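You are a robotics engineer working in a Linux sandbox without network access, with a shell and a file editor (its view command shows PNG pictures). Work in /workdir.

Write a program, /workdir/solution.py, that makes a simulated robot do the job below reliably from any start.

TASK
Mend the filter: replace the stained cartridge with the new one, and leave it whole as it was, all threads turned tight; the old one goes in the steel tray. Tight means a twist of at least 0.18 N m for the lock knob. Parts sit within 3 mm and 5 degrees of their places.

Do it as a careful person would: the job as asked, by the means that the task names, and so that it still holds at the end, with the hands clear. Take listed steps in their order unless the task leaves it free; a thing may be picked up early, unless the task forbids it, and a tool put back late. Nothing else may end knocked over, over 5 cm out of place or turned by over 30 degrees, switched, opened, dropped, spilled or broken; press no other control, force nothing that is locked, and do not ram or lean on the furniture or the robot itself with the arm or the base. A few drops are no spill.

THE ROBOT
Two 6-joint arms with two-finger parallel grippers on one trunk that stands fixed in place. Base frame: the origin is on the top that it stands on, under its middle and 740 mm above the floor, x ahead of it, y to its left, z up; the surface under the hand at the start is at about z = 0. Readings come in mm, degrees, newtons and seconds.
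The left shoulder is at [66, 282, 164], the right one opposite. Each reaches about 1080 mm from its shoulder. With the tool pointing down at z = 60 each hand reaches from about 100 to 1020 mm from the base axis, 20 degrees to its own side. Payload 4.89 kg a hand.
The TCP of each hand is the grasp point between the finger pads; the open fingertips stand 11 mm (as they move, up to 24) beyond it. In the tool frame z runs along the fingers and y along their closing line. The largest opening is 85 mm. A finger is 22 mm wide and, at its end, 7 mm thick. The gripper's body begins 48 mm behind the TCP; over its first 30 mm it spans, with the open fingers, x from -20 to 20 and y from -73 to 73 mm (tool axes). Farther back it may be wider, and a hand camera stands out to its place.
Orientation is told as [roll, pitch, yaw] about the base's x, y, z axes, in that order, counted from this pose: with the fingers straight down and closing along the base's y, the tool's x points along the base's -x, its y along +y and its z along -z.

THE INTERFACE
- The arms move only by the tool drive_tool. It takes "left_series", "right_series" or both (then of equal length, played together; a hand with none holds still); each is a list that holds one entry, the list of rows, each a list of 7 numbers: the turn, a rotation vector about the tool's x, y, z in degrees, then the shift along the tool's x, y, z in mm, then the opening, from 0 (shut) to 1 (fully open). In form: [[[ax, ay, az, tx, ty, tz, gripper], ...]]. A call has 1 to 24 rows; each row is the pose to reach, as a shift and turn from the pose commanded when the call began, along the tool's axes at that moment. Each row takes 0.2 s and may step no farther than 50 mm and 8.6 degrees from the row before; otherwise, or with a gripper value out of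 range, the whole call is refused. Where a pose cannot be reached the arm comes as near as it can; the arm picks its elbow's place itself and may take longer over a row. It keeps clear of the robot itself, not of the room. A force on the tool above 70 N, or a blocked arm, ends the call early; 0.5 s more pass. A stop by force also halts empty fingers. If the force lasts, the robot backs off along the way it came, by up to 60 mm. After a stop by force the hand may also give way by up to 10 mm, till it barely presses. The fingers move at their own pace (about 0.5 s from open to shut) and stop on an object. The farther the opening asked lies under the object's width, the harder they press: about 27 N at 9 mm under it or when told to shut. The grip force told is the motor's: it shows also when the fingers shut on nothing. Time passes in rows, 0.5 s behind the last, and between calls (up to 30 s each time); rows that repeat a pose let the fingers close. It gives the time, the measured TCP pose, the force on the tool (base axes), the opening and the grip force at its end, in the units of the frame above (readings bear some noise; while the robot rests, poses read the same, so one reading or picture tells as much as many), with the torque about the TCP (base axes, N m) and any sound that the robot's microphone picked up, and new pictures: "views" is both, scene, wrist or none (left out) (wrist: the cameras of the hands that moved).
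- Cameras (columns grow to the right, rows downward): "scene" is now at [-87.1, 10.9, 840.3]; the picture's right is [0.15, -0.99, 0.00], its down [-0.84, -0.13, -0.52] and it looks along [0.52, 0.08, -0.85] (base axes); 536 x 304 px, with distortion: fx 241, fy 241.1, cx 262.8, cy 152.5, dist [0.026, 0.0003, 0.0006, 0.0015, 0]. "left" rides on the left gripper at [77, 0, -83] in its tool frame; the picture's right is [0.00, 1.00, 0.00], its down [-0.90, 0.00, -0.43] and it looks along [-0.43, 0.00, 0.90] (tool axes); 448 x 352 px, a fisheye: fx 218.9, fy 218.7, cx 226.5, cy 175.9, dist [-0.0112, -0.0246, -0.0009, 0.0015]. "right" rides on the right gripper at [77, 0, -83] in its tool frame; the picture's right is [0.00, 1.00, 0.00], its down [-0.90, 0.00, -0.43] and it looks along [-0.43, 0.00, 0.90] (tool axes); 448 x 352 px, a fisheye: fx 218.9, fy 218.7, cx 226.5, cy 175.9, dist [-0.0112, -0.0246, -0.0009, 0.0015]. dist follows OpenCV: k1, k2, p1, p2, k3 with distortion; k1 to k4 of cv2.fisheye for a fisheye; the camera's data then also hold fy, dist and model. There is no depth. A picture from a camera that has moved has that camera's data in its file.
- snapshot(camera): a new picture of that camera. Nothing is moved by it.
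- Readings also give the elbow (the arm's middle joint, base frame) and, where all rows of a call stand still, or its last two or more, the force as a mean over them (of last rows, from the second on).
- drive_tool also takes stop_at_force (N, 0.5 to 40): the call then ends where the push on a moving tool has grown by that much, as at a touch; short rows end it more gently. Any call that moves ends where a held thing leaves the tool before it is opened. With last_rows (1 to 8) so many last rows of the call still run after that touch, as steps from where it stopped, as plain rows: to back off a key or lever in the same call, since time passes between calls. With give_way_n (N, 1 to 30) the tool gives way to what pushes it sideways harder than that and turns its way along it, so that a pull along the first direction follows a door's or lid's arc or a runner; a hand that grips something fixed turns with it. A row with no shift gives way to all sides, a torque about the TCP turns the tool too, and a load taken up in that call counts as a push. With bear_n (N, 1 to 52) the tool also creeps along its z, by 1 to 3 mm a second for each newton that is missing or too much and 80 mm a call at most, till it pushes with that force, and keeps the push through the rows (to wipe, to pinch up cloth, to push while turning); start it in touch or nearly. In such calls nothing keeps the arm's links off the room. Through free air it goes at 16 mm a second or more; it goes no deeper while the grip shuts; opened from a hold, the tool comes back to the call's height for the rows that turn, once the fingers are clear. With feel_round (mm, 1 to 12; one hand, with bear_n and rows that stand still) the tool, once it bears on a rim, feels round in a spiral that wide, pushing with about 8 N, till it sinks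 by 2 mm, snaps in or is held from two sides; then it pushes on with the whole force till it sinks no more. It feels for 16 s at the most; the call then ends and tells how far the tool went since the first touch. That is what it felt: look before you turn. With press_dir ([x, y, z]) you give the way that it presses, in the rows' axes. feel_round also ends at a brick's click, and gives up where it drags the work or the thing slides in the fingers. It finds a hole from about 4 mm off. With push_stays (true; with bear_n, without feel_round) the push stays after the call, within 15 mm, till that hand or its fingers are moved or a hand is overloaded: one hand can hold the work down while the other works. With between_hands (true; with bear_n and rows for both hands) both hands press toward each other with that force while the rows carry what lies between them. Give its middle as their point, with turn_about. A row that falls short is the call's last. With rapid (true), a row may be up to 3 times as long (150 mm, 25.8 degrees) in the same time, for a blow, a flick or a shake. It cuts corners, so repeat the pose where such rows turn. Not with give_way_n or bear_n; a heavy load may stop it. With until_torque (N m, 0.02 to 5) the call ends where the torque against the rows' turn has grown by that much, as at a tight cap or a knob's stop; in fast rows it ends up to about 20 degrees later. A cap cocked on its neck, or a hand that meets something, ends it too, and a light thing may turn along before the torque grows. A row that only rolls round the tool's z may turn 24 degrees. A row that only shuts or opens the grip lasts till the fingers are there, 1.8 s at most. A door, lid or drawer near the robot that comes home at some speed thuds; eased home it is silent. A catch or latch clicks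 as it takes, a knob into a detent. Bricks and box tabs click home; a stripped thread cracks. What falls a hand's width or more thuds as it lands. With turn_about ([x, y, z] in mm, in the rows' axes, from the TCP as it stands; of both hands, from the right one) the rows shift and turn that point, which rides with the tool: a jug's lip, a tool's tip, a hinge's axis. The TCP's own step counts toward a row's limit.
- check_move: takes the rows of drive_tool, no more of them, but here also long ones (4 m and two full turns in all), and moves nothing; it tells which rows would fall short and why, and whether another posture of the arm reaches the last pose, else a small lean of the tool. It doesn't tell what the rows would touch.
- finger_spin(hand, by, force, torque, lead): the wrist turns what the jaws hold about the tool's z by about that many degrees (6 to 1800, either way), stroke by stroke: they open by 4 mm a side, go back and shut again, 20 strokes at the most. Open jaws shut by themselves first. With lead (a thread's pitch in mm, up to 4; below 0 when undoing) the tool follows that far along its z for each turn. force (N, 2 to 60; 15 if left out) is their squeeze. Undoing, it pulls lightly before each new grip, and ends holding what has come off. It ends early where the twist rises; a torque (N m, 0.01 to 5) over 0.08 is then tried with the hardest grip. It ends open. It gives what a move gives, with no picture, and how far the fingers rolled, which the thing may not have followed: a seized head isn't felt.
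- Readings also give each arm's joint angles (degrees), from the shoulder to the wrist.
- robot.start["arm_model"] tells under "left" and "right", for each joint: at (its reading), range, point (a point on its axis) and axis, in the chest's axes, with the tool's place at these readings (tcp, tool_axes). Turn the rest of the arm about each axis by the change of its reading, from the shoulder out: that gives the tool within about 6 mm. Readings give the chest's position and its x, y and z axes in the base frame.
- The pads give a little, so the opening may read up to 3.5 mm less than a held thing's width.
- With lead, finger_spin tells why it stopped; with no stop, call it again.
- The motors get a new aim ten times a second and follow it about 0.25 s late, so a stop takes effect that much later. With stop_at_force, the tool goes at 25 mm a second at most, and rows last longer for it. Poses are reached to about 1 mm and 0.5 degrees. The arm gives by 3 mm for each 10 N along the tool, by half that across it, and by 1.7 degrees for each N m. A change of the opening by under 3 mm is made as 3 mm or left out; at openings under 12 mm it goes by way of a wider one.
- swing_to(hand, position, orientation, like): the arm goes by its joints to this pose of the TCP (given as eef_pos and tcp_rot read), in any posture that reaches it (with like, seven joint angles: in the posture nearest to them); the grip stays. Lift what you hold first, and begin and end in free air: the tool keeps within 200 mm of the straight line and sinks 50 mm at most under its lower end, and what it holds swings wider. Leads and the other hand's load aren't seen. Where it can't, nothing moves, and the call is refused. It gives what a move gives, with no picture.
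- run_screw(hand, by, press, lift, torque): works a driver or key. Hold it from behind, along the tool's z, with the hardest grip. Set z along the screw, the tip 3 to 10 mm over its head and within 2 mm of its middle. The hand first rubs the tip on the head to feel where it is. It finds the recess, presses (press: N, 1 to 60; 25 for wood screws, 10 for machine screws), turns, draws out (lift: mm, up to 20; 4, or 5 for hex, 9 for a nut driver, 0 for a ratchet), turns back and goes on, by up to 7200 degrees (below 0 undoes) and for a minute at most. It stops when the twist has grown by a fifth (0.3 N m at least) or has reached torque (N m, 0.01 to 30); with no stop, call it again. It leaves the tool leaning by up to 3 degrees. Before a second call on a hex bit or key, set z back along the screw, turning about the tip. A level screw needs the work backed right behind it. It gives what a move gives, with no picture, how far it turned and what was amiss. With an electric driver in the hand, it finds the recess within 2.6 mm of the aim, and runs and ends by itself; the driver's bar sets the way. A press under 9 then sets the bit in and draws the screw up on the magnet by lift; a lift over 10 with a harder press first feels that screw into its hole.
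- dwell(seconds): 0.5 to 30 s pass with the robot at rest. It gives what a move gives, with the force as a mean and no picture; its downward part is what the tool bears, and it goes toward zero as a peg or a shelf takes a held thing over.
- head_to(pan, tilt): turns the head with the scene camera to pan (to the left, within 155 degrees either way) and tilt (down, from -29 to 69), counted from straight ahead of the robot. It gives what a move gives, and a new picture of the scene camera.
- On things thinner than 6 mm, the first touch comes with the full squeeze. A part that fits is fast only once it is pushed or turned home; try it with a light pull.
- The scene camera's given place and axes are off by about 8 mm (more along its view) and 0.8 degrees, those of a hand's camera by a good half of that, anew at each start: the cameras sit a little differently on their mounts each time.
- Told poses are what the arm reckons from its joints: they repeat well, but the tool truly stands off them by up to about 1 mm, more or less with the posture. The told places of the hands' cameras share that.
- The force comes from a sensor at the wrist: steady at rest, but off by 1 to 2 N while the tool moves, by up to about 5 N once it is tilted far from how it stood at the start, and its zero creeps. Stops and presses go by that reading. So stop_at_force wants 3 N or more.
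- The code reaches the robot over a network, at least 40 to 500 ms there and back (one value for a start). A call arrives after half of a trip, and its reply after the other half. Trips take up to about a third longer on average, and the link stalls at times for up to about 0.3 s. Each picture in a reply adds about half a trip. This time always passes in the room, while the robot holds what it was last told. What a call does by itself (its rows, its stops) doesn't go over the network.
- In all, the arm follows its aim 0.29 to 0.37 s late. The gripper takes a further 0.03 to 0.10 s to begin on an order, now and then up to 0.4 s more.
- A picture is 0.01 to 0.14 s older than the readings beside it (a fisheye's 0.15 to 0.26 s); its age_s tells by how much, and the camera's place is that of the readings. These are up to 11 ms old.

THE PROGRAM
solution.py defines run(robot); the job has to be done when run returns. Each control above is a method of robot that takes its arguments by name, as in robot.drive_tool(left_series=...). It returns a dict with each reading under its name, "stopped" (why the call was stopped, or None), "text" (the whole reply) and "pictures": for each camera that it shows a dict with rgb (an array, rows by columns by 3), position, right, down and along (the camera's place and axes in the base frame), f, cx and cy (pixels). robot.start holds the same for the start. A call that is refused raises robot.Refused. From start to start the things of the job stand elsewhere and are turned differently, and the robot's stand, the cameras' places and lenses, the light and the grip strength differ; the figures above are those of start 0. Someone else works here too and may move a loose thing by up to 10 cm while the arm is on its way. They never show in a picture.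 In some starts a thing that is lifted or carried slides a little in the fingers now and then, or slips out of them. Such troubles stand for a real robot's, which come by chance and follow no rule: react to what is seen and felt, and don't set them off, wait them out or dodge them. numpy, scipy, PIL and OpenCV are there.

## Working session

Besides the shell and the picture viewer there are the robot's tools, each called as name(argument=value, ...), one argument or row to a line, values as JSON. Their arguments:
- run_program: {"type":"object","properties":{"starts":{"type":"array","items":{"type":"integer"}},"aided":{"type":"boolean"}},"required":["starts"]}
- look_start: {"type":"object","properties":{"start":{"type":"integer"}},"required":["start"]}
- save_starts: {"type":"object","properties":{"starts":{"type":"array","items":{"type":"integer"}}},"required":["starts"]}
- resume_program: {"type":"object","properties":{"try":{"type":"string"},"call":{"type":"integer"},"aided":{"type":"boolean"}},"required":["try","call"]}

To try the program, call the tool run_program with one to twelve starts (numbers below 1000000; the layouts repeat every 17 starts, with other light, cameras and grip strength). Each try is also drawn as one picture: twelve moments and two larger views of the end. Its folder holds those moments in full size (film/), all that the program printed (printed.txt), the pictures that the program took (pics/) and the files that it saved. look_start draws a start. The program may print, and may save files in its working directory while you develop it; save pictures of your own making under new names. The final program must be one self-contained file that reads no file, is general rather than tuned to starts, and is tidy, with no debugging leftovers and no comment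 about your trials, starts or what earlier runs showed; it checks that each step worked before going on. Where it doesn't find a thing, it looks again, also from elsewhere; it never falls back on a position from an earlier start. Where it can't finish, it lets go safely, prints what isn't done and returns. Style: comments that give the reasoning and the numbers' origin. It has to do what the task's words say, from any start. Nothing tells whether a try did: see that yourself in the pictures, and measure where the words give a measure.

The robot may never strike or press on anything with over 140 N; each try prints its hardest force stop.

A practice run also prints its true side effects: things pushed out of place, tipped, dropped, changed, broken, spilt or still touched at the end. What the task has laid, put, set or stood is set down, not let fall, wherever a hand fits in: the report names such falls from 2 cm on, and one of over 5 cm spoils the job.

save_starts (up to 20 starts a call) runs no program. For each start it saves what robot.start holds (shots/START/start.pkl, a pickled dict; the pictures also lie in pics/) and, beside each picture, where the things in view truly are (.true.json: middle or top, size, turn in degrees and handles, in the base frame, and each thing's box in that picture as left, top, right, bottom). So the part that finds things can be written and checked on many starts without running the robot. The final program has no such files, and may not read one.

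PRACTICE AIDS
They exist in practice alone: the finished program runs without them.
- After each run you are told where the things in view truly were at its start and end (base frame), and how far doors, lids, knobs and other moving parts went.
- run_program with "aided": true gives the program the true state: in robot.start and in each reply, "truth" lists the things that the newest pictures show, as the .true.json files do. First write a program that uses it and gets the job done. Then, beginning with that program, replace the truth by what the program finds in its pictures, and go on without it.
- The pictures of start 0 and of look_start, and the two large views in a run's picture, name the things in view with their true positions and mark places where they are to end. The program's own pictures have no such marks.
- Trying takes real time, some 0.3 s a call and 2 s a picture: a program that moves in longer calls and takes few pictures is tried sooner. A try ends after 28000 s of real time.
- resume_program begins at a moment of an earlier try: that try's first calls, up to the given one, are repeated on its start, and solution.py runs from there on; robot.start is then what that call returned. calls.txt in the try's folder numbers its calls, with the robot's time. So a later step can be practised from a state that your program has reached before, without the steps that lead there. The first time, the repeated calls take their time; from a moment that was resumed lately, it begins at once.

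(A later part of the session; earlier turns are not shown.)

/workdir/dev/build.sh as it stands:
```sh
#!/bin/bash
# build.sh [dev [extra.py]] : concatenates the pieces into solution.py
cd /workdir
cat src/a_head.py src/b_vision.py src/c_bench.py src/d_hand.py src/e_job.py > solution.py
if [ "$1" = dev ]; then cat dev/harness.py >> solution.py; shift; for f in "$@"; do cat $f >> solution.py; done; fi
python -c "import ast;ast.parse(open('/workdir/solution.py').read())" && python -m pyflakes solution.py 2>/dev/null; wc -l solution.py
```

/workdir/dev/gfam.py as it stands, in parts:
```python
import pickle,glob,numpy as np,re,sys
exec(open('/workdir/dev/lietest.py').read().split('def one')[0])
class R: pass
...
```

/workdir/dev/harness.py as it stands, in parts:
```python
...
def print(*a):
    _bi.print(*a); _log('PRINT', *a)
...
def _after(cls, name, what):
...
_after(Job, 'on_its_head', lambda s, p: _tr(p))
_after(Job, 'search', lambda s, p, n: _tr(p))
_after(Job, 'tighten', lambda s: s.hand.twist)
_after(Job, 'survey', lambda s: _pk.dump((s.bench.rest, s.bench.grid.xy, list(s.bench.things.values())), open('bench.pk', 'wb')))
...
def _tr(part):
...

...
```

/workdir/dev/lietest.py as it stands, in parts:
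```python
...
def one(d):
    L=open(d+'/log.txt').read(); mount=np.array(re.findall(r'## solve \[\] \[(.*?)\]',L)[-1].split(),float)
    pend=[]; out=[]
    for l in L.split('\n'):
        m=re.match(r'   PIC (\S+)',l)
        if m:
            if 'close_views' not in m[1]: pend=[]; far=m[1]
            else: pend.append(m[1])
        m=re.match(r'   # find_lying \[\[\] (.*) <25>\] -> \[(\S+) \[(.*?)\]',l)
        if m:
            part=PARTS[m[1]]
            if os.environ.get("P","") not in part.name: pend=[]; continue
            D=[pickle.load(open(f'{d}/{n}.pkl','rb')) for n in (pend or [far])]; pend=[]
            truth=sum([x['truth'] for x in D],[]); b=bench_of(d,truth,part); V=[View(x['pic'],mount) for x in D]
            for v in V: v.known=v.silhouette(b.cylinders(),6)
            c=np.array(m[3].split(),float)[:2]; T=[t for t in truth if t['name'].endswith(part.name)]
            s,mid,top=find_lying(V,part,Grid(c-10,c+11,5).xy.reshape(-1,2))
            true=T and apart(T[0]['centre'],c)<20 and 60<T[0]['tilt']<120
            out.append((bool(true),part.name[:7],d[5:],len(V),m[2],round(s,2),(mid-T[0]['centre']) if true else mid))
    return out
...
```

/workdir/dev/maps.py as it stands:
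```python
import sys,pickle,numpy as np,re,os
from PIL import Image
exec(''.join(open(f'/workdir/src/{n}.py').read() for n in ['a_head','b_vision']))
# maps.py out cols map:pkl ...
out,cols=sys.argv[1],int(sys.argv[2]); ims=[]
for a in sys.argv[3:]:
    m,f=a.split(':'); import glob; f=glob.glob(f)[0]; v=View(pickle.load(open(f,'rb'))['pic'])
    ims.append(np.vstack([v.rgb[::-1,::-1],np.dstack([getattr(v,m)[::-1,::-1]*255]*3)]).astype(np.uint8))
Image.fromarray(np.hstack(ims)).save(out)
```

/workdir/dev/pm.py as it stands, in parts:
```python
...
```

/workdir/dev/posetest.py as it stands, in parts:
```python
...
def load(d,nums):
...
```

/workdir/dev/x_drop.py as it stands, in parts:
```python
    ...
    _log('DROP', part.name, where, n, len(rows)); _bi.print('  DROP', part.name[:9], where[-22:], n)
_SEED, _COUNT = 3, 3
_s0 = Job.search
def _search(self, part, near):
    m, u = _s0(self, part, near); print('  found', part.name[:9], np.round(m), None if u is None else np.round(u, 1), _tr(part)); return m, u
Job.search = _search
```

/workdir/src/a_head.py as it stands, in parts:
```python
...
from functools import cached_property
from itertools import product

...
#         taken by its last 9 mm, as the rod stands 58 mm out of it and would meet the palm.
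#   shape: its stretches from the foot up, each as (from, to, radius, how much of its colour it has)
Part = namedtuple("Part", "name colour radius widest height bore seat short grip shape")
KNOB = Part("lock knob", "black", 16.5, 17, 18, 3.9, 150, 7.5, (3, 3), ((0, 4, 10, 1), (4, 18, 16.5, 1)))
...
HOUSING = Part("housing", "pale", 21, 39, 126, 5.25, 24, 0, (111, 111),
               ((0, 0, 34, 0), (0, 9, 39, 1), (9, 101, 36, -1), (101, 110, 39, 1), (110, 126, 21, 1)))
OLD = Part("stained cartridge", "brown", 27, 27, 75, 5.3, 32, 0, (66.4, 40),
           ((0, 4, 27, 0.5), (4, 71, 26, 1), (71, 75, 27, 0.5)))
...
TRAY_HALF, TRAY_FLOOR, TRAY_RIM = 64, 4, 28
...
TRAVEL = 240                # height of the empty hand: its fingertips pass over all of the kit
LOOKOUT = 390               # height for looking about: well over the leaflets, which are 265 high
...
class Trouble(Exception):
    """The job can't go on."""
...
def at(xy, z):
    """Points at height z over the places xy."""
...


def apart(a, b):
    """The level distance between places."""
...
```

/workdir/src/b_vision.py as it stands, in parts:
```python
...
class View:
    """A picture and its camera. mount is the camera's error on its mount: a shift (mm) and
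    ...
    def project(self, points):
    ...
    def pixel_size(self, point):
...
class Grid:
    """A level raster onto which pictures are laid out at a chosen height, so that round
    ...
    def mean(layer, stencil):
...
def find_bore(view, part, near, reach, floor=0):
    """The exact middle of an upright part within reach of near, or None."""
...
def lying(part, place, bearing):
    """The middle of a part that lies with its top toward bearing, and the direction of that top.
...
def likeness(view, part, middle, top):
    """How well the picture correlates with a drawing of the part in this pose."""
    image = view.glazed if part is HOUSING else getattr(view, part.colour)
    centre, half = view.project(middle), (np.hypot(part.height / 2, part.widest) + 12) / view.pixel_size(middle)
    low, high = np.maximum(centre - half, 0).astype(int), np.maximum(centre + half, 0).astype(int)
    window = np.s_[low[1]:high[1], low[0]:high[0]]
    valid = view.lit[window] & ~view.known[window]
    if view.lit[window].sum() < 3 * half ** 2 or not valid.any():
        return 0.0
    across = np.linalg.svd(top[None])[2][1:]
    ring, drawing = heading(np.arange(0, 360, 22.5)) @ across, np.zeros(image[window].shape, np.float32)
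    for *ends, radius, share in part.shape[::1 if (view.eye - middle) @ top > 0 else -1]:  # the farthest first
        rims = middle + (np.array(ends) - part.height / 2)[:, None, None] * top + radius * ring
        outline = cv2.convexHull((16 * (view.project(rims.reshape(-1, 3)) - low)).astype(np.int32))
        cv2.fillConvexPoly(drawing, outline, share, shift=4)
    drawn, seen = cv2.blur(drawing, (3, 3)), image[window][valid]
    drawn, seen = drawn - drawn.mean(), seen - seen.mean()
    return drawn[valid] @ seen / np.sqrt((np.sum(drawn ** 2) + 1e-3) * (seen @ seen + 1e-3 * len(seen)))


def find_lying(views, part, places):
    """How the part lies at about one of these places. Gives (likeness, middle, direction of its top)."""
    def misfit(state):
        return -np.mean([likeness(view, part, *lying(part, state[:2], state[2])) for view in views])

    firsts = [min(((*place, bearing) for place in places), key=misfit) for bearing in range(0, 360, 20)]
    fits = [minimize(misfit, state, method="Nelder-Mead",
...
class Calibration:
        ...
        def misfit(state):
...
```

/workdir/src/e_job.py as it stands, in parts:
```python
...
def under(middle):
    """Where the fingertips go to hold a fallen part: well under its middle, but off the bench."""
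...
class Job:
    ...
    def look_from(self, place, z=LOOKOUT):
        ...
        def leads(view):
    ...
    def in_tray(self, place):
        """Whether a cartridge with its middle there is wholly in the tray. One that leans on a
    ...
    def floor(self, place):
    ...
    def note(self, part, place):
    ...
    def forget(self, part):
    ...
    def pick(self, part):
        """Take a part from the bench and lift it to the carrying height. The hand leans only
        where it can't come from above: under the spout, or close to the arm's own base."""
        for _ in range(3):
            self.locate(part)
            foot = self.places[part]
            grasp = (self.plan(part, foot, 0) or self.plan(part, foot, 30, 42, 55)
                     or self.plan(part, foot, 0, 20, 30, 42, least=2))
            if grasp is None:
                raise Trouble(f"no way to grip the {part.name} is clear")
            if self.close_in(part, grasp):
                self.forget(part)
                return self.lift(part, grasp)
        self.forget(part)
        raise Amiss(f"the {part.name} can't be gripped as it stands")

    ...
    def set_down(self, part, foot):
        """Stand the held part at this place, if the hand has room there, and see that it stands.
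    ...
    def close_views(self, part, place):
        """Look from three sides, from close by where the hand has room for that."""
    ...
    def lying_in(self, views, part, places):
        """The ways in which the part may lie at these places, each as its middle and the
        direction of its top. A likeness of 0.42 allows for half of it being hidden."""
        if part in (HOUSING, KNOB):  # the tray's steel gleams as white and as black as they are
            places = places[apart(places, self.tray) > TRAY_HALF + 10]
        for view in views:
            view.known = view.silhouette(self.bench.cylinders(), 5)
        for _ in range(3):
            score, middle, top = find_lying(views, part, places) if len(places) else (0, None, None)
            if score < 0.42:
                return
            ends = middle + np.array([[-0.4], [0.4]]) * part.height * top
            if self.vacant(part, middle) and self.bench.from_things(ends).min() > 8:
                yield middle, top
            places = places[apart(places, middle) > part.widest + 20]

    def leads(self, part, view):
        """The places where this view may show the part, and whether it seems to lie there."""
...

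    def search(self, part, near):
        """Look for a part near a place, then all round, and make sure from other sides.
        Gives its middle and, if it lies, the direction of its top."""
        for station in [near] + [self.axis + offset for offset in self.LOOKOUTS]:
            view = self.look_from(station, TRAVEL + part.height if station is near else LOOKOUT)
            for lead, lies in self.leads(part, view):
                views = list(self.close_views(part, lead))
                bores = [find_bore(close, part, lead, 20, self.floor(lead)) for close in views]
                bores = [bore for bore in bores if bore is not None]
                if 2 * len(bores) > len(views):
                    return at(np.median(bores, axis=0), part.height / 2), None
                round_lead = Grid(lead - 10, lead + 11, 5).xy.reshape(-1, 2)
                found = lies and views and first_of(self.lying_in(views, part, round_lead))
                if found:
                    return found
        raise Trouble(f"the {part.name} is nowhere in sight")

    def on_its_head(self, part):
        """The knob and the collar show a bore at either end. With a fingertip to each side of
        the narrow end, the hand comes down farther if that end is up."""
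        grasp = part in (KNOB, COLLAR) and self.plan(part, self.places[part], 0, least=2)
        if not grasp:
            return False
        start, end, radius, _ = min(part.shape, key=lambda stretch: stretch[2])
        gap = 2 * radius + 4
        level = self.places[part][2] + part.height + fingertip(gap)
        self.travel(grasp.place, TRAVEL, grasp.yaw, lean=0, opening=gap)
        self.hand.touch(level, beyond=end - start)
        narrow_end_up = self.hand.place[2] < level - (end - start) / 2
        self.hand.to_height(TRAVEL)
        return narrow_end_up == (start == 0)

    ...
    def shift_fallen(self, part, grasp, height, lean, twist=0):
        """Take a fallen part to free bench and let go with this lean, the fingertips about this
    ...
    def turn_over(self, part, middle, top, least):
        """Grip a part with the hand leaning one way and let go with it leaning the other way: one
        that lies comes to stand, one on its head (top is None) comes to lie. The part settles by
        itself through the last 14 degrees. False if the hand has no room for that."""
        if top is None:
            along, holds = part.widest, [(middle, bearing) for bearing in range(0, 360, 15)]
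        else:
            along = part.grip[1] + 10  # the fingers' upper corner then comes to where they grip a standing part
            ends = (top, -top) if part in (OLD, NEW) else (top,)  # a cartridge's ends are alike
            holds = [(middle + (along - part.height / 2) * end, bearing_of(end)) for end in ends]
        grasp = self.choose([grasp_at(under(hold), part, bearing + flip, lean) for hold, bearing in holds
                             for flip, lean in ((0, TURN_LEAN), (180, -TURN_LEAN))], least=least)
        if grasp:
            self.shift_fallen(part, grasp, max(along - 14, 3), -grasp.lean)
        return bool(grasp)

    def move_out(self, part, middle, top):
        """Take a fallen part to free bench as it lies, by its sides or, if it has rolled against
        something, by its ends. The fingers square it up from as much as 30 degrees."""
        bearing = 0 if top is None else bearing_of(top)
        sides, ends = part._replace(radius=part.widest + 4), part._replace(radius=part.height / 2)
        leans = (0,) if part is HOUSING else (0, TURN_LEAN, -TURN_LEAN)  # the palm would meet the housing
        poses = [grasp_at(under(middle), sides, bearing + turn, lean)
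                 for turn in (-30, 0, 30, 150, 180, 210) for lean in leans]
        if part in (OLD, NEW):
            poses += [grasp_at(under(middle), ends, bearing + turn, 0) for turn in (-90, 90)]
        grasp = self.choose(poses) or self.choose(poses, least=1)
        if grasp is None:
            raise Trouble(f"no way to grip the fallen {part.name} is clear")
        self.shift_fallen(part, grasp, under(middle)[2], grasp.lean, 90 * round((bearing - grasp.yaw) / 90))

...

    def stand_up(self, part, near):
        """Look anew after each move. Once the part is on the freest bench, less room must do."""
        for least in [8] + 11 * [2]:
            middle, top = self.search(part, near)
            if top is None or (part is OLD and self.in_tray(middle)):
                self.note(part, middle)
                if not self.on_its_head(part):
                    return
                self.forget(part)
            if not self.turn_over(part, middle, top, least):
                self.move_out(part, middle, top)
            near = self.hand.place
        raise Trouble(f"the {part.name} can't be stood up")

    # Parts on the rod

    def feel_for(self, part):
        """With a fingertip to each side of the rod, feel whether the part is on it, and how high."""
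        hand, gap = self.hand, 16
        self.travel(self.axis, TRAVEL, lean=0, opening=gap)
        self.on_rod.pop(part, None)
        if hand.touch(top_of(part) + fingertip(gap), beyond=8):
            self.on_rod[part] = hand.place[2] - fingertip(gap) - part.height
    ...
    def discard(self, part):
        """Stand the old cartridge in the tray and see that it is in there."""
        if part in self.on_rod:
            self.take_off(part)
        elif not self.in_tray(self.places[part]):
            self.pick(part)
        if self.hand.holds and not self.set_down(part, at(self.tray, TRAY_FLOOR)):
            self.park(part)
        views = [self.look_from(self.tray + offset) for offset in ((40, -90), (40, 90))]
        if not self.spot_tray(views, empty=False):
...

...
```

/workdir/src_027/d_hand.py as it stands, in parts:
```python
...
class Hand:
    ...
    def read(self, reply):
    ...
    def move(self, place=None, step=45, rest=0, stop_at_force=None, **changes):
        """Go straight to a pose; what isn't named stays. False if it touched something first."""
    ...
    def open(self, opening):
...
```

```bash
cd /workdir && cat > dev/slips.py <<'E'
import glob,re,os
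n=0
for d in sorted(glob.glob('runs/0*_start*')):
    if not os.path.exists(d+'/log.txt') or int(d[5:8])<14: continue
    L=open(d+'/log.txt').read().split('\n'); n+=1
    for i,l in enumerate(L):
        if 'left the tool' in l and 'dropped' not in l and not any('DROP' in x for x in L[i-2:i]):
            w=l.split()[1]; p=re.search(r'p=\[(.*?)\]',l)[1]; h=re.search(r'HELD.*',l)
            print(d[5:],w[-28:],[int(float(x)) for x in p.split(',')],h and h[0])
print(n)
E
python dev/slips.py
```

```text
016_start0 remove/park/set_down/travel [194, 69, 207] None
016_start0 remove/park/set_down/lower [193, 70, 206] None
018_start0 remove/park/set_down/lower [189, -140, 72] None
020_start9 remove/park/set_down/lower [344, 330, 262] HELD housing [0.0, -0.4, -198.9] tilt 0
020_start9 remove/park/set_down/lower [328, -138, 193] HELD sealing [-0.9, -1.1, -181.0] tilt 0
021_start10 remove/park/set_down/lower [204, -145, 151] HELD housing [0.1, 0.8, -88.0] tilt 0
021_start10 remove/get/pick [203, -145, 313] HELD housing [72.2, 57.6, -271.9] tilt 88
022_start15 quarter_turn/touch/lower [341, 383, 63] HELD new [10.8, 41.2, -37.7] tilt 90
022_start7 quarter_turn/touch/lower [232, 827, 156] HELD lock [-25.6, -84.0, -138.1] tilt 80
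024_start1 remove/park/set_down/travel [286, -70, 207] HELD lock [9.3, 16.5, -197.9] tilt 0
024_start2 remove/park/set_down/lower [204, 154, 180] HELD housing [0.2, 0.0, -117.8] tilt 0
026_start13 out/park/set_down/put/travel [307, 284, 245] HELD new [-127.5, 78.8, -219.2] tilt 90
026_start7 move/park/set_down/put/lower [115, 804, 300] HELD housing [0.0, -0.3, -235.1] tilt 0
027_start10 move/park/set_down/put/lower [205, -145, 150] HELD housing [0.7, 0.9, -87.5] tilt 0
027_start9 install/pick/lift [358, 305, 286] HELD housing [-12.1, -79.0, -246.6] tilt 89
028_start1 install/pick/lift [399, -95, 115] HELD sealing [0.4, 1.6, -106.0] tilt 0
028_start1 install/hold_over_rod/travel [319, -7, 207] HELD lock [209.3, 26.7, -195.3] tilt 180
028_start13 move/park/set_down/put/lower [118, 790, 253] HELD housing [0.3, 1.2, -188.0] tilt 0
028_start15 ove/park/set_down/put/travel [255, -23, 208] HELD lock [11.3, 10.2, -199.1] tilt 0
028_start15 ove/park/set_down/put/travel [219, -129, 315] HELD housing [-19.0, -92.5, -270.3] tilt 85
028_start9 install/hold_over_rod/travel [412, -30, 269] HELD new [48.4, -56.0, -231.0] tilt 0
028_start9 install/pick/lift [460, -85, 214] HELD new [-30.7, -37.5, -187.1] tilt 90
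87
```

```bash
cd /workdir && python dev/pm.py /tmp/a.png 1.2 3 - runs/028_start15/18_*.pkl runs/028_start15/19_*.pkl runs/028_start15/20_*.pkl runs/028_start1/62_*.pkl runs/028_start1/64_*.pkl runs/028_start1/65_*.pkl; python dev/maps.py /tmp/b.png 3 glazed:runs/028_start15/19_*.pkl glazed:runs/028_start15/20_*.pkl
```

```text
(no output)
```

View /tmp/a.png

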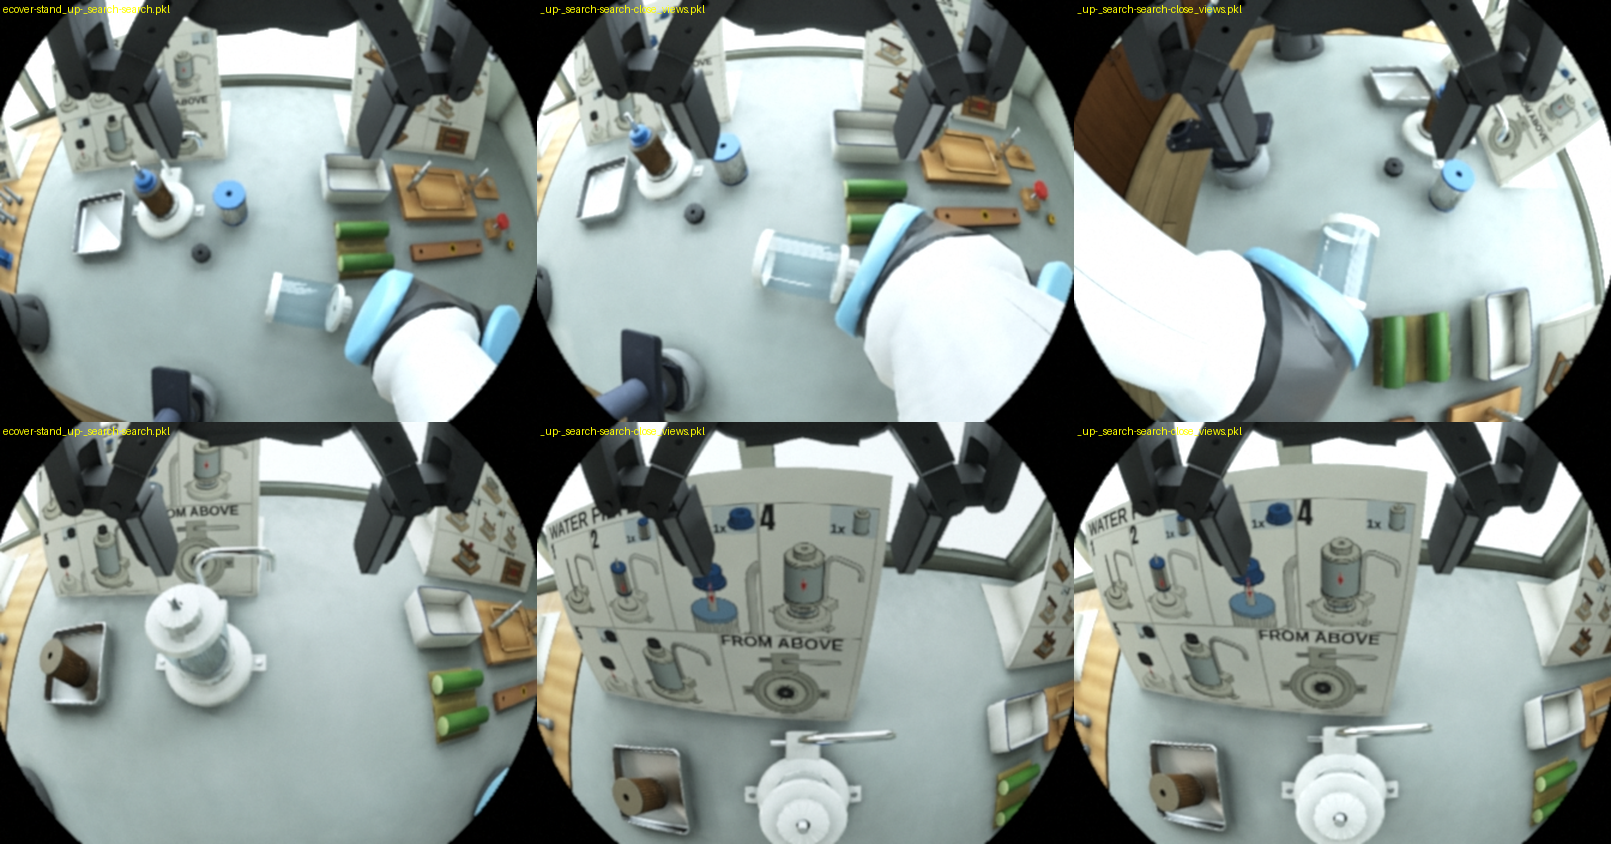

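```bash
cd /workdir && python - <<'E'
def rep(a,b):
    global s
    assert s.count(a)==1,(a,s.count(a)); s=s.replace(a,b)
p='src/b_vision.py'; s=open(p).read()
rep('''    def misfit(state):
        return -np.mean([likeness(view, part, *lying(part, state[:2], state[2])) for view in views])
''','''    def misfit(state):
        scores = sorted(likeness(view, part, *lying(part, state[:2], state[2])) for view in views)
        return -np.mean(scores[len(scores) > 2:])  # one view of several may be blocked
''')
open(p,'w').write(s)
p='src/e_job.py'; s=open(p).read()
i=s.index('    def search(self'); k=s.index('    def on_its_head(')
s=s[:i]+'''    def search(self, part, near):
        """Look for a part near a place, then all round, and make sure of each lead from other
        sides. Gives each find as the part's middle and, if it lies, the direction of its top."""
        for station in [near] + [self.axis + offset for offset in self.LOOKOUTS]:
            view = self.look_from(station, TRAVEL + part.height if station is near else LOOKOUT)
            for lead, lies in self.leads(part, view):
                views = list(self.close_views(part, lead))
                bores = [find_bore(close, part, lead, 20, self.floor(lead)) for close in views]
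                bores = [bore for bore in bores if bore is not None]
                if 2 * len(bores) > len(views):
                    yield at(np.median(bores, axis=0), part.height / 2), None
                elif lies and views:
                    round_lead = Grid(lead - 10, lead + 11, 5).xy.reshape(-1, 2)
                    yield from islice(self.lying_in(views + [view], part, round_lead), 1)

'''+s[k:]
rep('''something, by its ends. The fingers square it up from as much as 30 degrees."""''','''something, by its ends. The fingers square it up from as much as 30 degrees. False if
        the hand has no room for that."""''')
rep('''        if grasp is None:
            raise Trouble(f"no way to grip the fallen {part.name} is clear")
        self.shift_fallen(part, grasp, under(middle)[2], grasp.lean, 90 * round((bearing - grasp.yaw) / 90))
''','''        if grasp:
            self.shift_fallen(part, grasp, under(middle)[2], grasp.lean, 90 * round((bearing - grasp.yaw) / 90))
        return bool(grasp)
''')
i=s.index('    def stand_up(self'); k=s.index('    # Parts on the rod')
s=s[:i]+'''    def stand_up(self, part, near):
        """Look anew after each move. Once the part is on the freest bench, less room must do."""
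        for least in [8] + 11 * [2]:
            for middle, top in self.search(part, near):
                if top is None:
                    self.note(part, middle)
                    if not self.on_its_head(part):
                        return
                    self.forget(part)
                if self.turn_over(part, middle, top, least) or self.move_out(part, middle, top):
                    break
                if part is OLD and self.in_tray(middle):  # out of the fingers' reach, but where it belongs
                    return
            else:
                raise Trouble(f"the fallen {part.name} is nowhere that the hand can get at it")
            near = self.hand.place
        raise Trouble(f"the {part.name} can't be stood up")

'''+s[k:]
rep('''        elif not self.in_tray(self.places[part]):
            self.pick(part)
        if self.hand.holds and not self.set_down(part, at(self.tray, TRAY_FLOOR)):
''','''        elif part in self.places:
            self.pick(part)
        else:
            return print(f"The {part.name} has toppled in the tray and is left lying there.")
        if not self.set_down(part, at(self.tray, TRAY_FLOOR)):
''')
open(p,'w').write(s)
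p='src/a_head.py'; s=open(p).read()
rep('from itertools import product','from itertools import islice, product')
open(p,'w').write(s)
# harness: search is a generator now
p='dev/harness.py'; s=open(p).read()
rep("_after(Job, 'search', lambda s, p, n: _tr(p))\n","""_s0 = Job.search
def _search(self, part, near):
    for m, u in _s0(self, part, near):
        print('  found', part.name[:9], np.round(m), None if u is None else np.round(u, 1), _tr(part)); yield m, u
Job.search = _search
""")
open(p,'w').write(s)
p='dev/x_drop.py'; s=open(p).read()
s=s[:s.index('_s0 = Job.search')]
open(p,'w').write(s)
p='dev/lietest.py'; s=open(p).read()
rep("for n in (pend or [far])]","for n in (pend[-3:] + [far])]")
rep("true=T and apart(T[0]['centre'],c)<20","true=T and apart(T[0]['centre'],c)<32")
rep("(mid-T[0]['centre']) if true else mid))","(mid-T[0]['centre']) if true else mid,top))")
open(p,'w').write(s)
E
export OMP_NUM_THREADS=1; time python dev/lietest.py 'runs/02[5678]_*'
```

```text
False housing 028_start15 2 0.39 0.4 [499.   50.3  39. ] [0.2 1.  0. ]
True housing 028_start15 4 0.43 0.32 [-18.3  21.5   1. ] [0.4 0.9 0. ]
True housing 028_start15 3 0.43 0.5 [ 2.1 12.8  0. ] [0.2 1.  0. ]
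True housing 028_start15 3 0.41 0.53 [0.8 4.8 1. ] [-0.2 -1.   0. ]
True housing 025_start12 4 0.39 0.54 [ 3.3 11.2  0. ] [0.3 1.  0. ]
True housing 028_start15 3 0.41 0.55 [1.1 4.2 1. ] [-0.2 -1.   0. ]
True housing 028_start15 3 0.51 0.56 [ 4.  15.7  0. ] [0.2 1.  0. ]
True housing 025_start0 4 0.62 0.6 [-1.   0.2  0. ] [-0.7 -0.7  0. ]
False lock kn 028_start1 3 0.48 0.47 [499.4  53.2  16.5] [ 0.8 -0.6  0. ]
False lock kn 027_start15 1 0.56 0.53 [286.4 182.4  16.5] [ 0.1 -1.   0. ]
False lock kn 026_start13 4 0.71 0.87 [434.1 259.1  16.5] [0.9 0.4 0. ]
True lock kn 025_start2 4 0.86 0.89 [-2.7  0.1  0.5] [0.7 0.7 0. ]
True lock kn 026_start5 4 0.87 0.89 [-0.1 -0.3  0.5] [-0.9 -0.3  0. ]
True lock kn 025_start2 4 0.89 0.91 [-1.8 -0.7  0.5] [-0.2  1.   0. ]
True lock kn 026_start13 4 0.86 0.91 [-4.4 -2.4  0.5] [0.9 0.5 0. ]
True lock kn 026_start5 4 0.89 0.93 [-2.   0.1  0.5] [ 0.9 -0.5  0. ]
True lock kn 026_start13 4 0.90 0.94 [-1.4 -0.9  0.5] [ 0.9 -0.5  0. ]
True lock kn 026_start13 4 0.88 0.95 [-0.3 -1.4  0.5] [0.5 0.9 0. ]
True lock kn 026_start13 4 0.87 0.96 [-0.3 -0.9  0.5] [0.9 0.5 0. ]
False new car 028_start9 4 0.30 0.35 [464.4 -52.8  27. ] [0.1 1.  0. ]
False new car 025_start11 4 0.40 0.41 [295.6  13.9  27. ] [0.1 1.  0. ]
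False new car 028_start9 4 0.30 0.43 [504.7 -77.9  27. ] [0.9 0.4 0. ]
False new car 025_start11 4 0.38 0.53 [ 244.8 -126.8   27. ] [0.4 0.9 0. ]
False new car 025_start11 3 0.44 0.54 [297.8   7.1  27. ] [0.3 0.9 0. ]
True new car 028_start9 4 0.68 0.7 [-0.8  0.5  0. ] [0.6 0.8 0. ]
True new car 028_start3 4 0.73 0.73 [1.4 0.2 0. ] [-0.5  0.8  0. ]
True new car 027_start15 3 0.76 0.75 [0.1 0.6 0. ] [0.5 0.8 0. ]
True new car 025_start11 4 0.49 0.76 [-0.3  0.3  0. ] [0.4 0.9 0. ]
True new car 025_start11 4 0.72 0.78 [1.3 1.1 0. ] [1. 0. 0.]
True new car 025_start11 3 0.44 0.79 [1.7 0.5 0. ] [0.4 0.9 0. ]
True new car 028_start12 4 0.76 0.81 [-0.  -0.7  0. ] [-0.9  0.5  0. ]
True new car 028_start3 4 0.74 0.81 [ 0.5 -0.6  0. ] [-1. -0.  0.]
True new car 025_start5 3 0.79 0.83 [-0.1 -1.9  0. ] [0.7 0.7 0. ]
True new car 026_start2 4 0.79 0.84 [-1.  -0.1  0. ] [1. 0. 0.]
True new car 028_start9 3 0.81 0.84 [-0.3  1.7  0. ] [1.  0.1 0. ]
True new car 026_start13 3 0.92 0.85 [-2.7  2.4  1. ] [-1.   0.3  0. ]
True new car 026_start2 4 0.88 0.88 [-0.2 -0.6  0. ] [-0.5  0.8  0. ]
True new car 026_start2 4 0.89 0.88 [0.5 0.  0. ] [-0.5  0.8  0. ]
True new car 025_start8 4 0.87 0.89 [ 0.  -0.5  0. ] [1.  0.3 0. ]
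True new car 026_start2 3 0.89 0.89 [-1.  -0.8  0. ] [0.8 0.6 0. ]
True new car 027_start15 1 0.90 0.89 [-0.1  2.3  0. ] [-1.   0.3  0. ]
True new car 025_start8 4 0.88 0.92 [ 0.2 -0.1  0. ] [-0.2  1.   0. ]
True new car 026_start13 4 0.82 0.92 [-1.  -1.4  1. ] [-0.8  0.5  0. ]
True new car 027_start2 4 0.86 0.92 [-0.9 -1.   0. ] [-0.6  0.8  0. ]
True new car 026_start13 4 0.87 0.93 [-0.3 -0.7  1. ] [-1. -0.  0.]
True sealing 025_start1 3 0.66 0.91 [-1.5 -1.6  0.8] [ 0.4 -0.9 -0.3]
real	3m12.570s
user	5m5.671s
sys	0m1.326s
```

```bash
cd /workdir && grep -h "PIC.*close_views" runs/025_start12/log.txt | head -8 | cut -c1-50; cat > /tmp/g.py <<'E'
import sys,pickle,glob,numpy as np
from PIL import Image
exec(''.join(open(f'/workdir/src/{n}.py').read() for n in ['a_head','b_vision']))
fs=['028_start15/18_','028_start15/19_','028_start15/22_','027_start9/40_','025_start12/24_','025_start12/25_','025_start12/26_','026_start11/41_','025_start0/14_','025_start0/15_']
rows=[]
for f in fs:
    D=pickle.load(open(glob.glob('runs/'+f+'*.pkl')[0],'rb')); v=View(D['pic'])
    t=[t for t in D['truth'] if 'housing' in t['name']][0]
    u,w=v.project(np.array(t['centre'],float)).astype(int); h=int(85/v.pixel_size(np.array(t['centre'],float)))
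    ims=[v.rgb,np.dstack([v.glazed*127+128]*3)]
    ims=[cv2.resize(cv2.getRectSubPix(i.astype(np.uint8),(2*h,2*h),(float(u),float(w))),(300,300),interpolation=cv2.INTER_CUBIC)[::-1,::-1] for i in ims]
    rows.append(np.vstack(ims))
Image.fromarray(np.vstack([np.hstack(rows[:5]),np.hstack(rows[5:])])).save('/tmp/b.png')
E
python /tmp/g.py
```

```text
   PIC 14__up-_search-search-close_views new:[279,
   PIC 15__up-_search-search-close_views new:[279,
   PIC 16__up-_search-search-close_views new:[279,
   PIC 17__up-_search-search-close_views new:[279,
   PIC 18__up-_search-search-close_views new:[279,
   PIC 19__up-_search-search-close_views new:[279,
   PIC 21__up-_search-search-close_views new:[279,
   PIC 22__up-_search-search-close_views new:[279,
```

View /tmp/b.png

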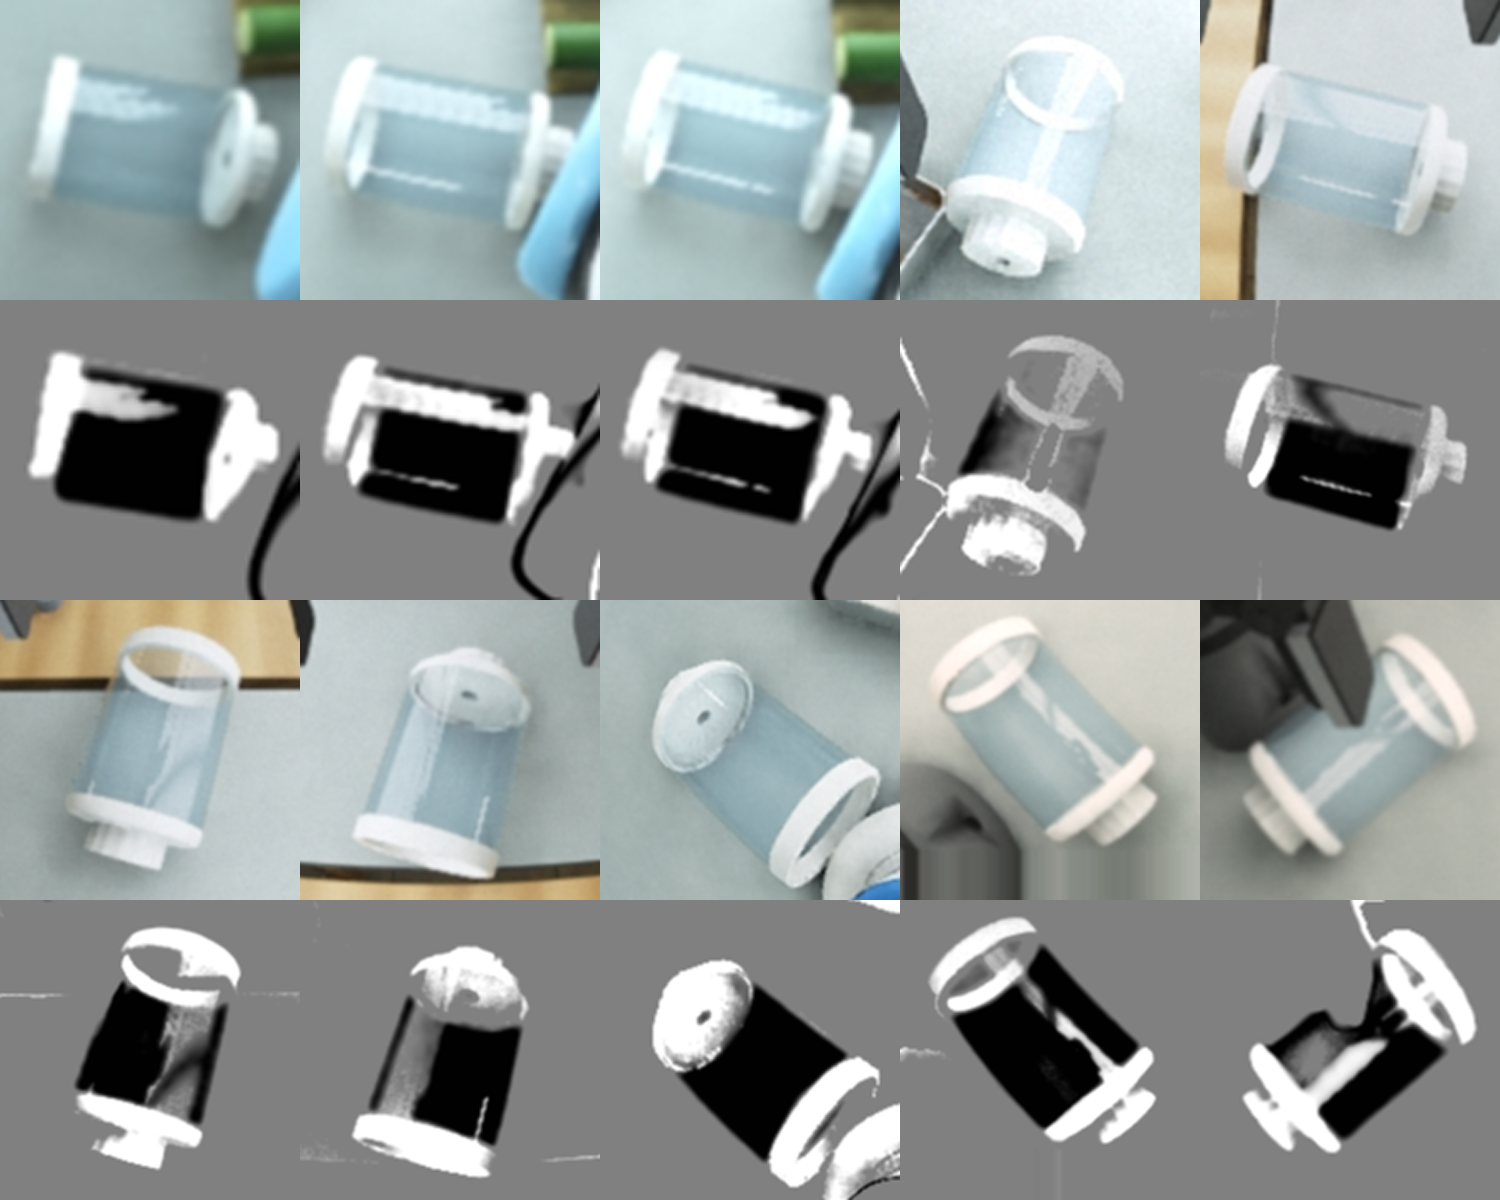

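```bash
cd /workdir && python - <<'E'
def rep(a,b):
    global s
    assert s.count(a)==1,(a,s.count(a)); s=s.replace(a,b)
p='src/b_vision.py'; s=open(p).read()
rep('''    for *ends, radius, share in part.shape[::1 if (view.eye - middle) @ top > 0 else -1]:  # the farthest first
''','''    order = 1 if part is HOUSING or (view.eye - middle) @ top > 0 else -1  # the farthest stretch first
    for *ends, radius, share in part.shape[::order]:
''')
open(p,'w').write(s)
p='src/a_head.py'; s=open(p).read()
rep("((0, 0, 34, 0), (0, 9, 39, 1), (9, 101, 36, -1), (101, 110, 39, 1), (110, 126, 21, 1)))","((9, 101, 36, -1), (101, 110, 39, 1), (110, 126, 21, 1), (0, 9, 39, 1), (4, 5, 31, 0)))")
rep('''#   shape: its stretches from the foot up, each as (from, to, radius, how much of its colour it has)
''','''#   shape: its stretches from the foot up, each as (from, to, radius, how much of its colour it has).
#         The housing's ends show through its tube, so the tube comes first and the foot's hole last.
''')
open(p,'w').write(s)
E
export OMP_NUM_THREADS=1; P=housing python dev/lietest.py 'runs/02[45678]_*'; P=housing python dev/leadtest.py 'runs/025_start0' runs/025_start12 runs/026_start11 runs/027_start9 runs/028_start15| sed 's/np.float[0-9]*//g' | cut -c1-190
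```

```text
False housing 024_start11 3 0.52 0.36 [344.9 304.2  39. ] [-0.7 -0.7  0. ]
False housing 024_start1 2 0.31 0.39 [ 463.5 -307.3   39. ] [-1.  -0.2  0. ]
False housing 028_start15 2 0.39 0.4 [497.7  55.2  39. ] [0.3 0.9 0. ]
False housing 024_start0 3 0.24 0.41 [612.9 214.3  39. ] [0. 1. 0.]
False housing 024_start0 4 0.41 0.43 [331.4 220.3  39. ] [1.  0.1 0. ]
True housing 028_start15 3 0.43 0.64 [ 2.3 12.6  0. ] [0.2 1.  0. ]
True housing 028_start15 3 0.41 0.7 [ 1.6 12.5  1. ] [0.2 1.  0. ]
True housing 028_start15 3 0.41 0.71 [ 1.8 13.1  1. ] [0.2 1.  0. ]
True housing 025_start12 4 0.39 0.72 [-0.4 -2.4  0. ] [-0.3 -1.   0. ]
True housing 028_start15 3 0.51 0.72 [ 1.3 12.7  0. ] [0.3 1.  0. ]
True housing 028_start15 4 0.43 0.73 [-0.2 -1.9  1. ] [-0.2 -1.   0. ]
True housing 025_start0 4 0.62 0.82 [-1.  0.  0.] [-0.7 -0.7  0. ]
housing False 026_start11/49_ec [252.0, 138.0, 38.0] [(0.55), (0.54), (0.54)] [([272.0, 142.0], True), ([635.0, 250.0], True), ([635.0, 250.0], True)]
housing False 028_start15/30_ec [187.0, -207.0, 38.0] [(0.47), (0.47), (0.47)] [([409.0, -8.0], False)]
housing True 025_start0/13_eco [177.0, 322.0, 39.0] [(0.79), (0.5), (0.74)] [([187.0, 335.0], True), ([176.0, 323.0], True)]
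housing True 025_start12/20_ec [476.0, 453.0, 39.0] [(0.68), (0.46), (0.36)] [([413.0, 149.0], False), ([478.0, 448.0], True), ([462.0, 474.0], True)]
housing True 025_start12/51_ec [476.0, 453.0, 39.0] [(0.74), (0.5), (0.5)] [([393.0, 182.0], False), ([480.0, 465.0], True), ([594.0, 279.0], True), ([594.0, 279.0], True)]
housing True 026_start11/39_ec [252.0, 138.0, 38.0] [(0.88), (0.88), (0.88)] [([364.0, 191.0], False), ([248.0, 138.0], True), ([249.0, 139.0], True), ([249.0, 139.0], True)]
housing True 026_start11/46_ec [252.0, 138.0, 38.0] [(0.67), (0.41)] [([410.0, 146.0], False), ([262.0, 131.0], True)]
housing True 026_start11/58_ec [252.0, 138.0, 38.0] [(0.83), (0.83), (0.83)] [([441.0, -11.0], False), ([248.0, 139.0], True), ([249.0, 138.0], True), ([249.0, 138.0], True)]
housing True 026_start11/62_ec [252.0, 138.0, 38.0] [(0.73), (0.55), (0.31)] [([317.0, 165.0], False), ([252.0, 137.0], True), ([238.0, 115.0], True)]
housing True 026_start11/69_ec [252.0, 138.0, 38.0] [(0.88), (0.52), (0.52)] [([249.0, 138.0], True)]
housing True 026_start11/72_ec [252.0, 138.0, 38.0] [(0.89), (0.44), (0.4)] [([429.0, 6.0], False), ([248.0, 139.0], True)]
housing True 027_start9/39_eco [347.0, 228.0, 39.0] [(0.8), (0.41)] [([385.0, 150.0], False), ([345.0, 225.0], True)]
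housing True 028_start15/18_ec [176.0, -194.0, 39.0] [(0.76), (0.45), (0.44)] [([175.0, -197.0], True), ([160.0, -337.0], True), ([161.0, -294.0], True)]
housing True 028_start15/21_ec [185.0, -198.0, 39.0] [(0.87), (0.47), (0.45)] [([182.0, -200.0], True), ([163.0, -313.0], True)]
housing True 028_start15/24_ec [187.0, -207.0, 38.0] [(0.85), (0.48), (0.45)] [([186.0, -209.0], True), ([168.0, -307.0], True)]
housing True 028_start15/34_ec [187.0, -207.0, 38.0] [(0.86), (0.43), (0.42)] [([185.0, -210.0], True), ([148.0, -296.0], True), ([137.0, -350.0], True)]
housing True 028_start15/44_ec [187.0, -207.0, 38.0] [(0.91), (0.47), (0.45)] [([231.0, -129.0], False), ([186.0, -210.0], True), ([447.0, 138.0], True), ([534.0, -37.0], True)]
```

```bash
cd /workdir && python - <<'E'
p='src/b_vision.py'; s=open(p).read()
a='''        scores = sorted(likeness(view, part, *lying(part, state[:2], state[2])) for view in views)
        return -np.mean(scores[len(scores) > 2:])  # one view of several may be blocked
'''
assert a in s
s=s.replace(a,'''        return -np.mean([likeness(view, part, *lying(part, state[:2], state[2])) for view in views])
''')
open(p,'w').write(s)
p='dev/lietest.py'; s=open(p).read()
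s=s.replace("            s,mid,top=find_lying(","            if T and apart(T[0]['centre'],c)<32: c=np.array(T[0]['centre'][:2])+[3,4]\n            s,mid,top=find_lying(")
open(p,'w').write(s)
E
export OMP_NUM_THREADS=1; python dev/lietest.py 'runs/02[45678]_*' | awk '$1=="False" || /housing/ || $(NF-8)<0.7 || 1' | cut -c1-90
```

```text
False housing 024_start1 2 0.31 0.39 [ 463.5 -307.3   39. ] [-1.  -0.2  0. ]
False housing 028_start15 2 0.39 0.4 [497.7  55.2  39. ] [0.3 0.9 0. ]
False housing 024_start0 4 0.41 0.43 [330.2 223.8  39. ] [1.  0.1 0. ]
True housing 028_start15 3 0.43 0.55 [ 1.  -0.4  0. ] [-0.2 -1.   0. ]
True housing 028_start15 3 0.41 0.59 [-0.  -1.7  1. ] [-0.2 -1.   0. ]
True housing 028_start15 3 0.41 0.61 [ 2.7 13.6  1. ] [0.2 1.  0. ]
True housing 028_start15 4 0.43 0.63 [-0.4 -1.   1. ] [-0.2 -1.   0. ]
True housing 028_start15 3 0.51 0.65 [ 2.6 14.   0. ] [0.3 1.  0. ]
True housing 025_start12 4 0.39 0.71 [ 0.2 -2.7  0. ] [-0.3 -1.   0. ]
True housing 025_start0 4 0.62 0.78 [-0.5  0.4  0. ] [-0.7 -0.8  0. ]
False lock kn 028_start1 3 0.48 0.38 [499.6  51.5  16.5] [1. 0. 0.]
False lock kn 027_start15 1 0.56 0.53 [286.4 182.4  16.5] [ 0.1 -1.   0. ]
False lock kn 024_start8 1 0.60 0.61 [ 231.5 -269.1   16.5] [-0.4 -0.9  0. ]
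False lock kn 026_start13 4 0.71 0.78 [437.6 259.3  16.5] [-0.9 -0.4  0. ]
True lock kn 025_start2 4 0.86 0.87 [-1.5 -0.8  0.5] [0.7 0.7 0. ]
True lock kn 026_start5 4 0.87 0.87 [-2.9 -1.2  0.5] [1.  0.2 0. ]
True lock kn 026_start13 4 0.86 0.88 [-4.6 -2.7  0.5] [0.9 0.5 0. ]
True lock kn 025_start2 4 0.89 0.9 [-1.8 -0.5  0.5] [-0.2  1.   0. ]
True lock kn 026_start5 4 0.89 0.9 [-2.1 -0.2  0.5] [ 0.9 -0.4  0. ]
True lock kn 026_start13 4 0.88 0.91 [-0.9 -1.5  0.5] [0.5 0.9 0. ]
True lock kn 026_start13 4 0.87 0.91 [-0.5 -1.2  0.5] [0.9 0.5 0. ]
True lock kn 026_start13 4 0.90 0.92 [-1.6 -1.3  0.5] [ 0.9 -0.5  0. ]
False new car 028_start9 4 0.30 0.34 [505.6 -80.8  27. ] [1.  0.2 0. ]
False new car 025_start11 4 0.38 0.43 [ 244.7 -127.8   27. ] [0.4 0.9 0. ]
False new car 025_start11 3 0.44 0.51 [302.1   6.6  27. ] [0.3 0.9 0. ]
True new car 024_start4 2 0.77 0.54 [0.6 1.7 0. ] [-0.  1.  0.]
True new car 026_start13 3 0.92 0.57 [-2.9  2.5  1. ] [-1.   0.3  0. ]
True new car 028_start9 4 0.68 0.67 [0.1 0.3 0. ] [0.7 0.7 0. ]
True new car 028_start3 4 0.73 0.71 [0.4 0.  0. ] [-0.5  0.8  0. ]
True new car 025_start11 4 0.49 0.72 [ 0.5 -0.3  0. ] [0.4 0.9 0. ]
True new car 025_start11 3 0.44 0.73 [ 1.7 -0.4  0. ] [0.4 0.9 0. ]
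True new car 027_start15 3 0.76 0.73 [-0.1  0.3  0. ] [0.5 0.9 0. ]
True new car 025_start11 4 0.72 0.74 [ 0.5 -0.1  0. ] [1. 0. 0.]
True new car 028_start3 4 0.74 0.77 [ 0.5 -0.5  0. ] [1. 0. 0.]
True new car 028_start12 4 0.76 0.78 [ 0. -1.  0.] [-0.8  0.5  0. ]
True new car 025_start5 3 0.79 0.79 [-0.5 -0.9  0. ] [0.7 0.7 0. ]
True new car 026_start2 4 0.79 0.8 [-0.6 -0.8  0. ] [1. 0. 0.]
True new car 028_start9 3 0.81 0.81 [0.7 1.9 0. ] [-1.  -0.1  0. ]
True new car 026_start2 4 0.89 0.85 [0.5 0.1 0. ] [-0.5  0.8  0. ]
True new car 026_start2 3 0.89 0.86 [-0.8 -0.8  0. ] [0.8 0.6 0. ]
True new car 025_start8 4 0.87 0.87 [ 0.4 -0.1  0. ] [1.  0.3 0. ]
True new car 026_start13 4 0.82 0.87 [-0.7 -1.4  1. ] [-0.8  0.5  0. ]
True new car 026_start2 4 0.88 0.87 [-0.  -0.1  0. ] [-0.5  0.8  0. ]
True new car 025_start8 4 0.88 0.88 [0.4 0.4 0. ] [-0.2  1.   0. ]
True new car 027_start15 1 0.90 0.89 [-0.1  2.1  0. ] [-1.   0.3  0. ]
True new car 027_start2 4 0.86 0.89 [-1.2 -0.9  0. ] [-0.6  0.8  0. ]
True new car 026_start13 4 0.87 0.9 [-0.6 -1.5  1. ] [1. 0. 0.]
True sealing 025_start1 3 0.66 0.61 [-1.3 -1.1  0.8] [ 0.4 -0.9 -0.3]
False stained 024_start5 4 0.45 0.45 [112.6 981.7  27. ] [-0.8  0.6  0. ]
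False stained 024_start2 2 0.52 0.53 [278.5 533.2  27. ] [-1.  0.  0.]
```

```bash
cd /workdir && sed -i 's/A likeness of 0.42 allows for half of it being hidden/A likeness of 0.5 allows for half of it being hidden/; s/if score < 0.42:/if score < 0.5:/' src/e_job.py && sed -i 's/_SEED, _COUNT = 3, 3/_SEED, _COUNT = 4, 3/' dev/x_drop.py && dev/build.sh dev dev/x_drop.py && cp -r src src_029
```

```text
1526 solution.py
```

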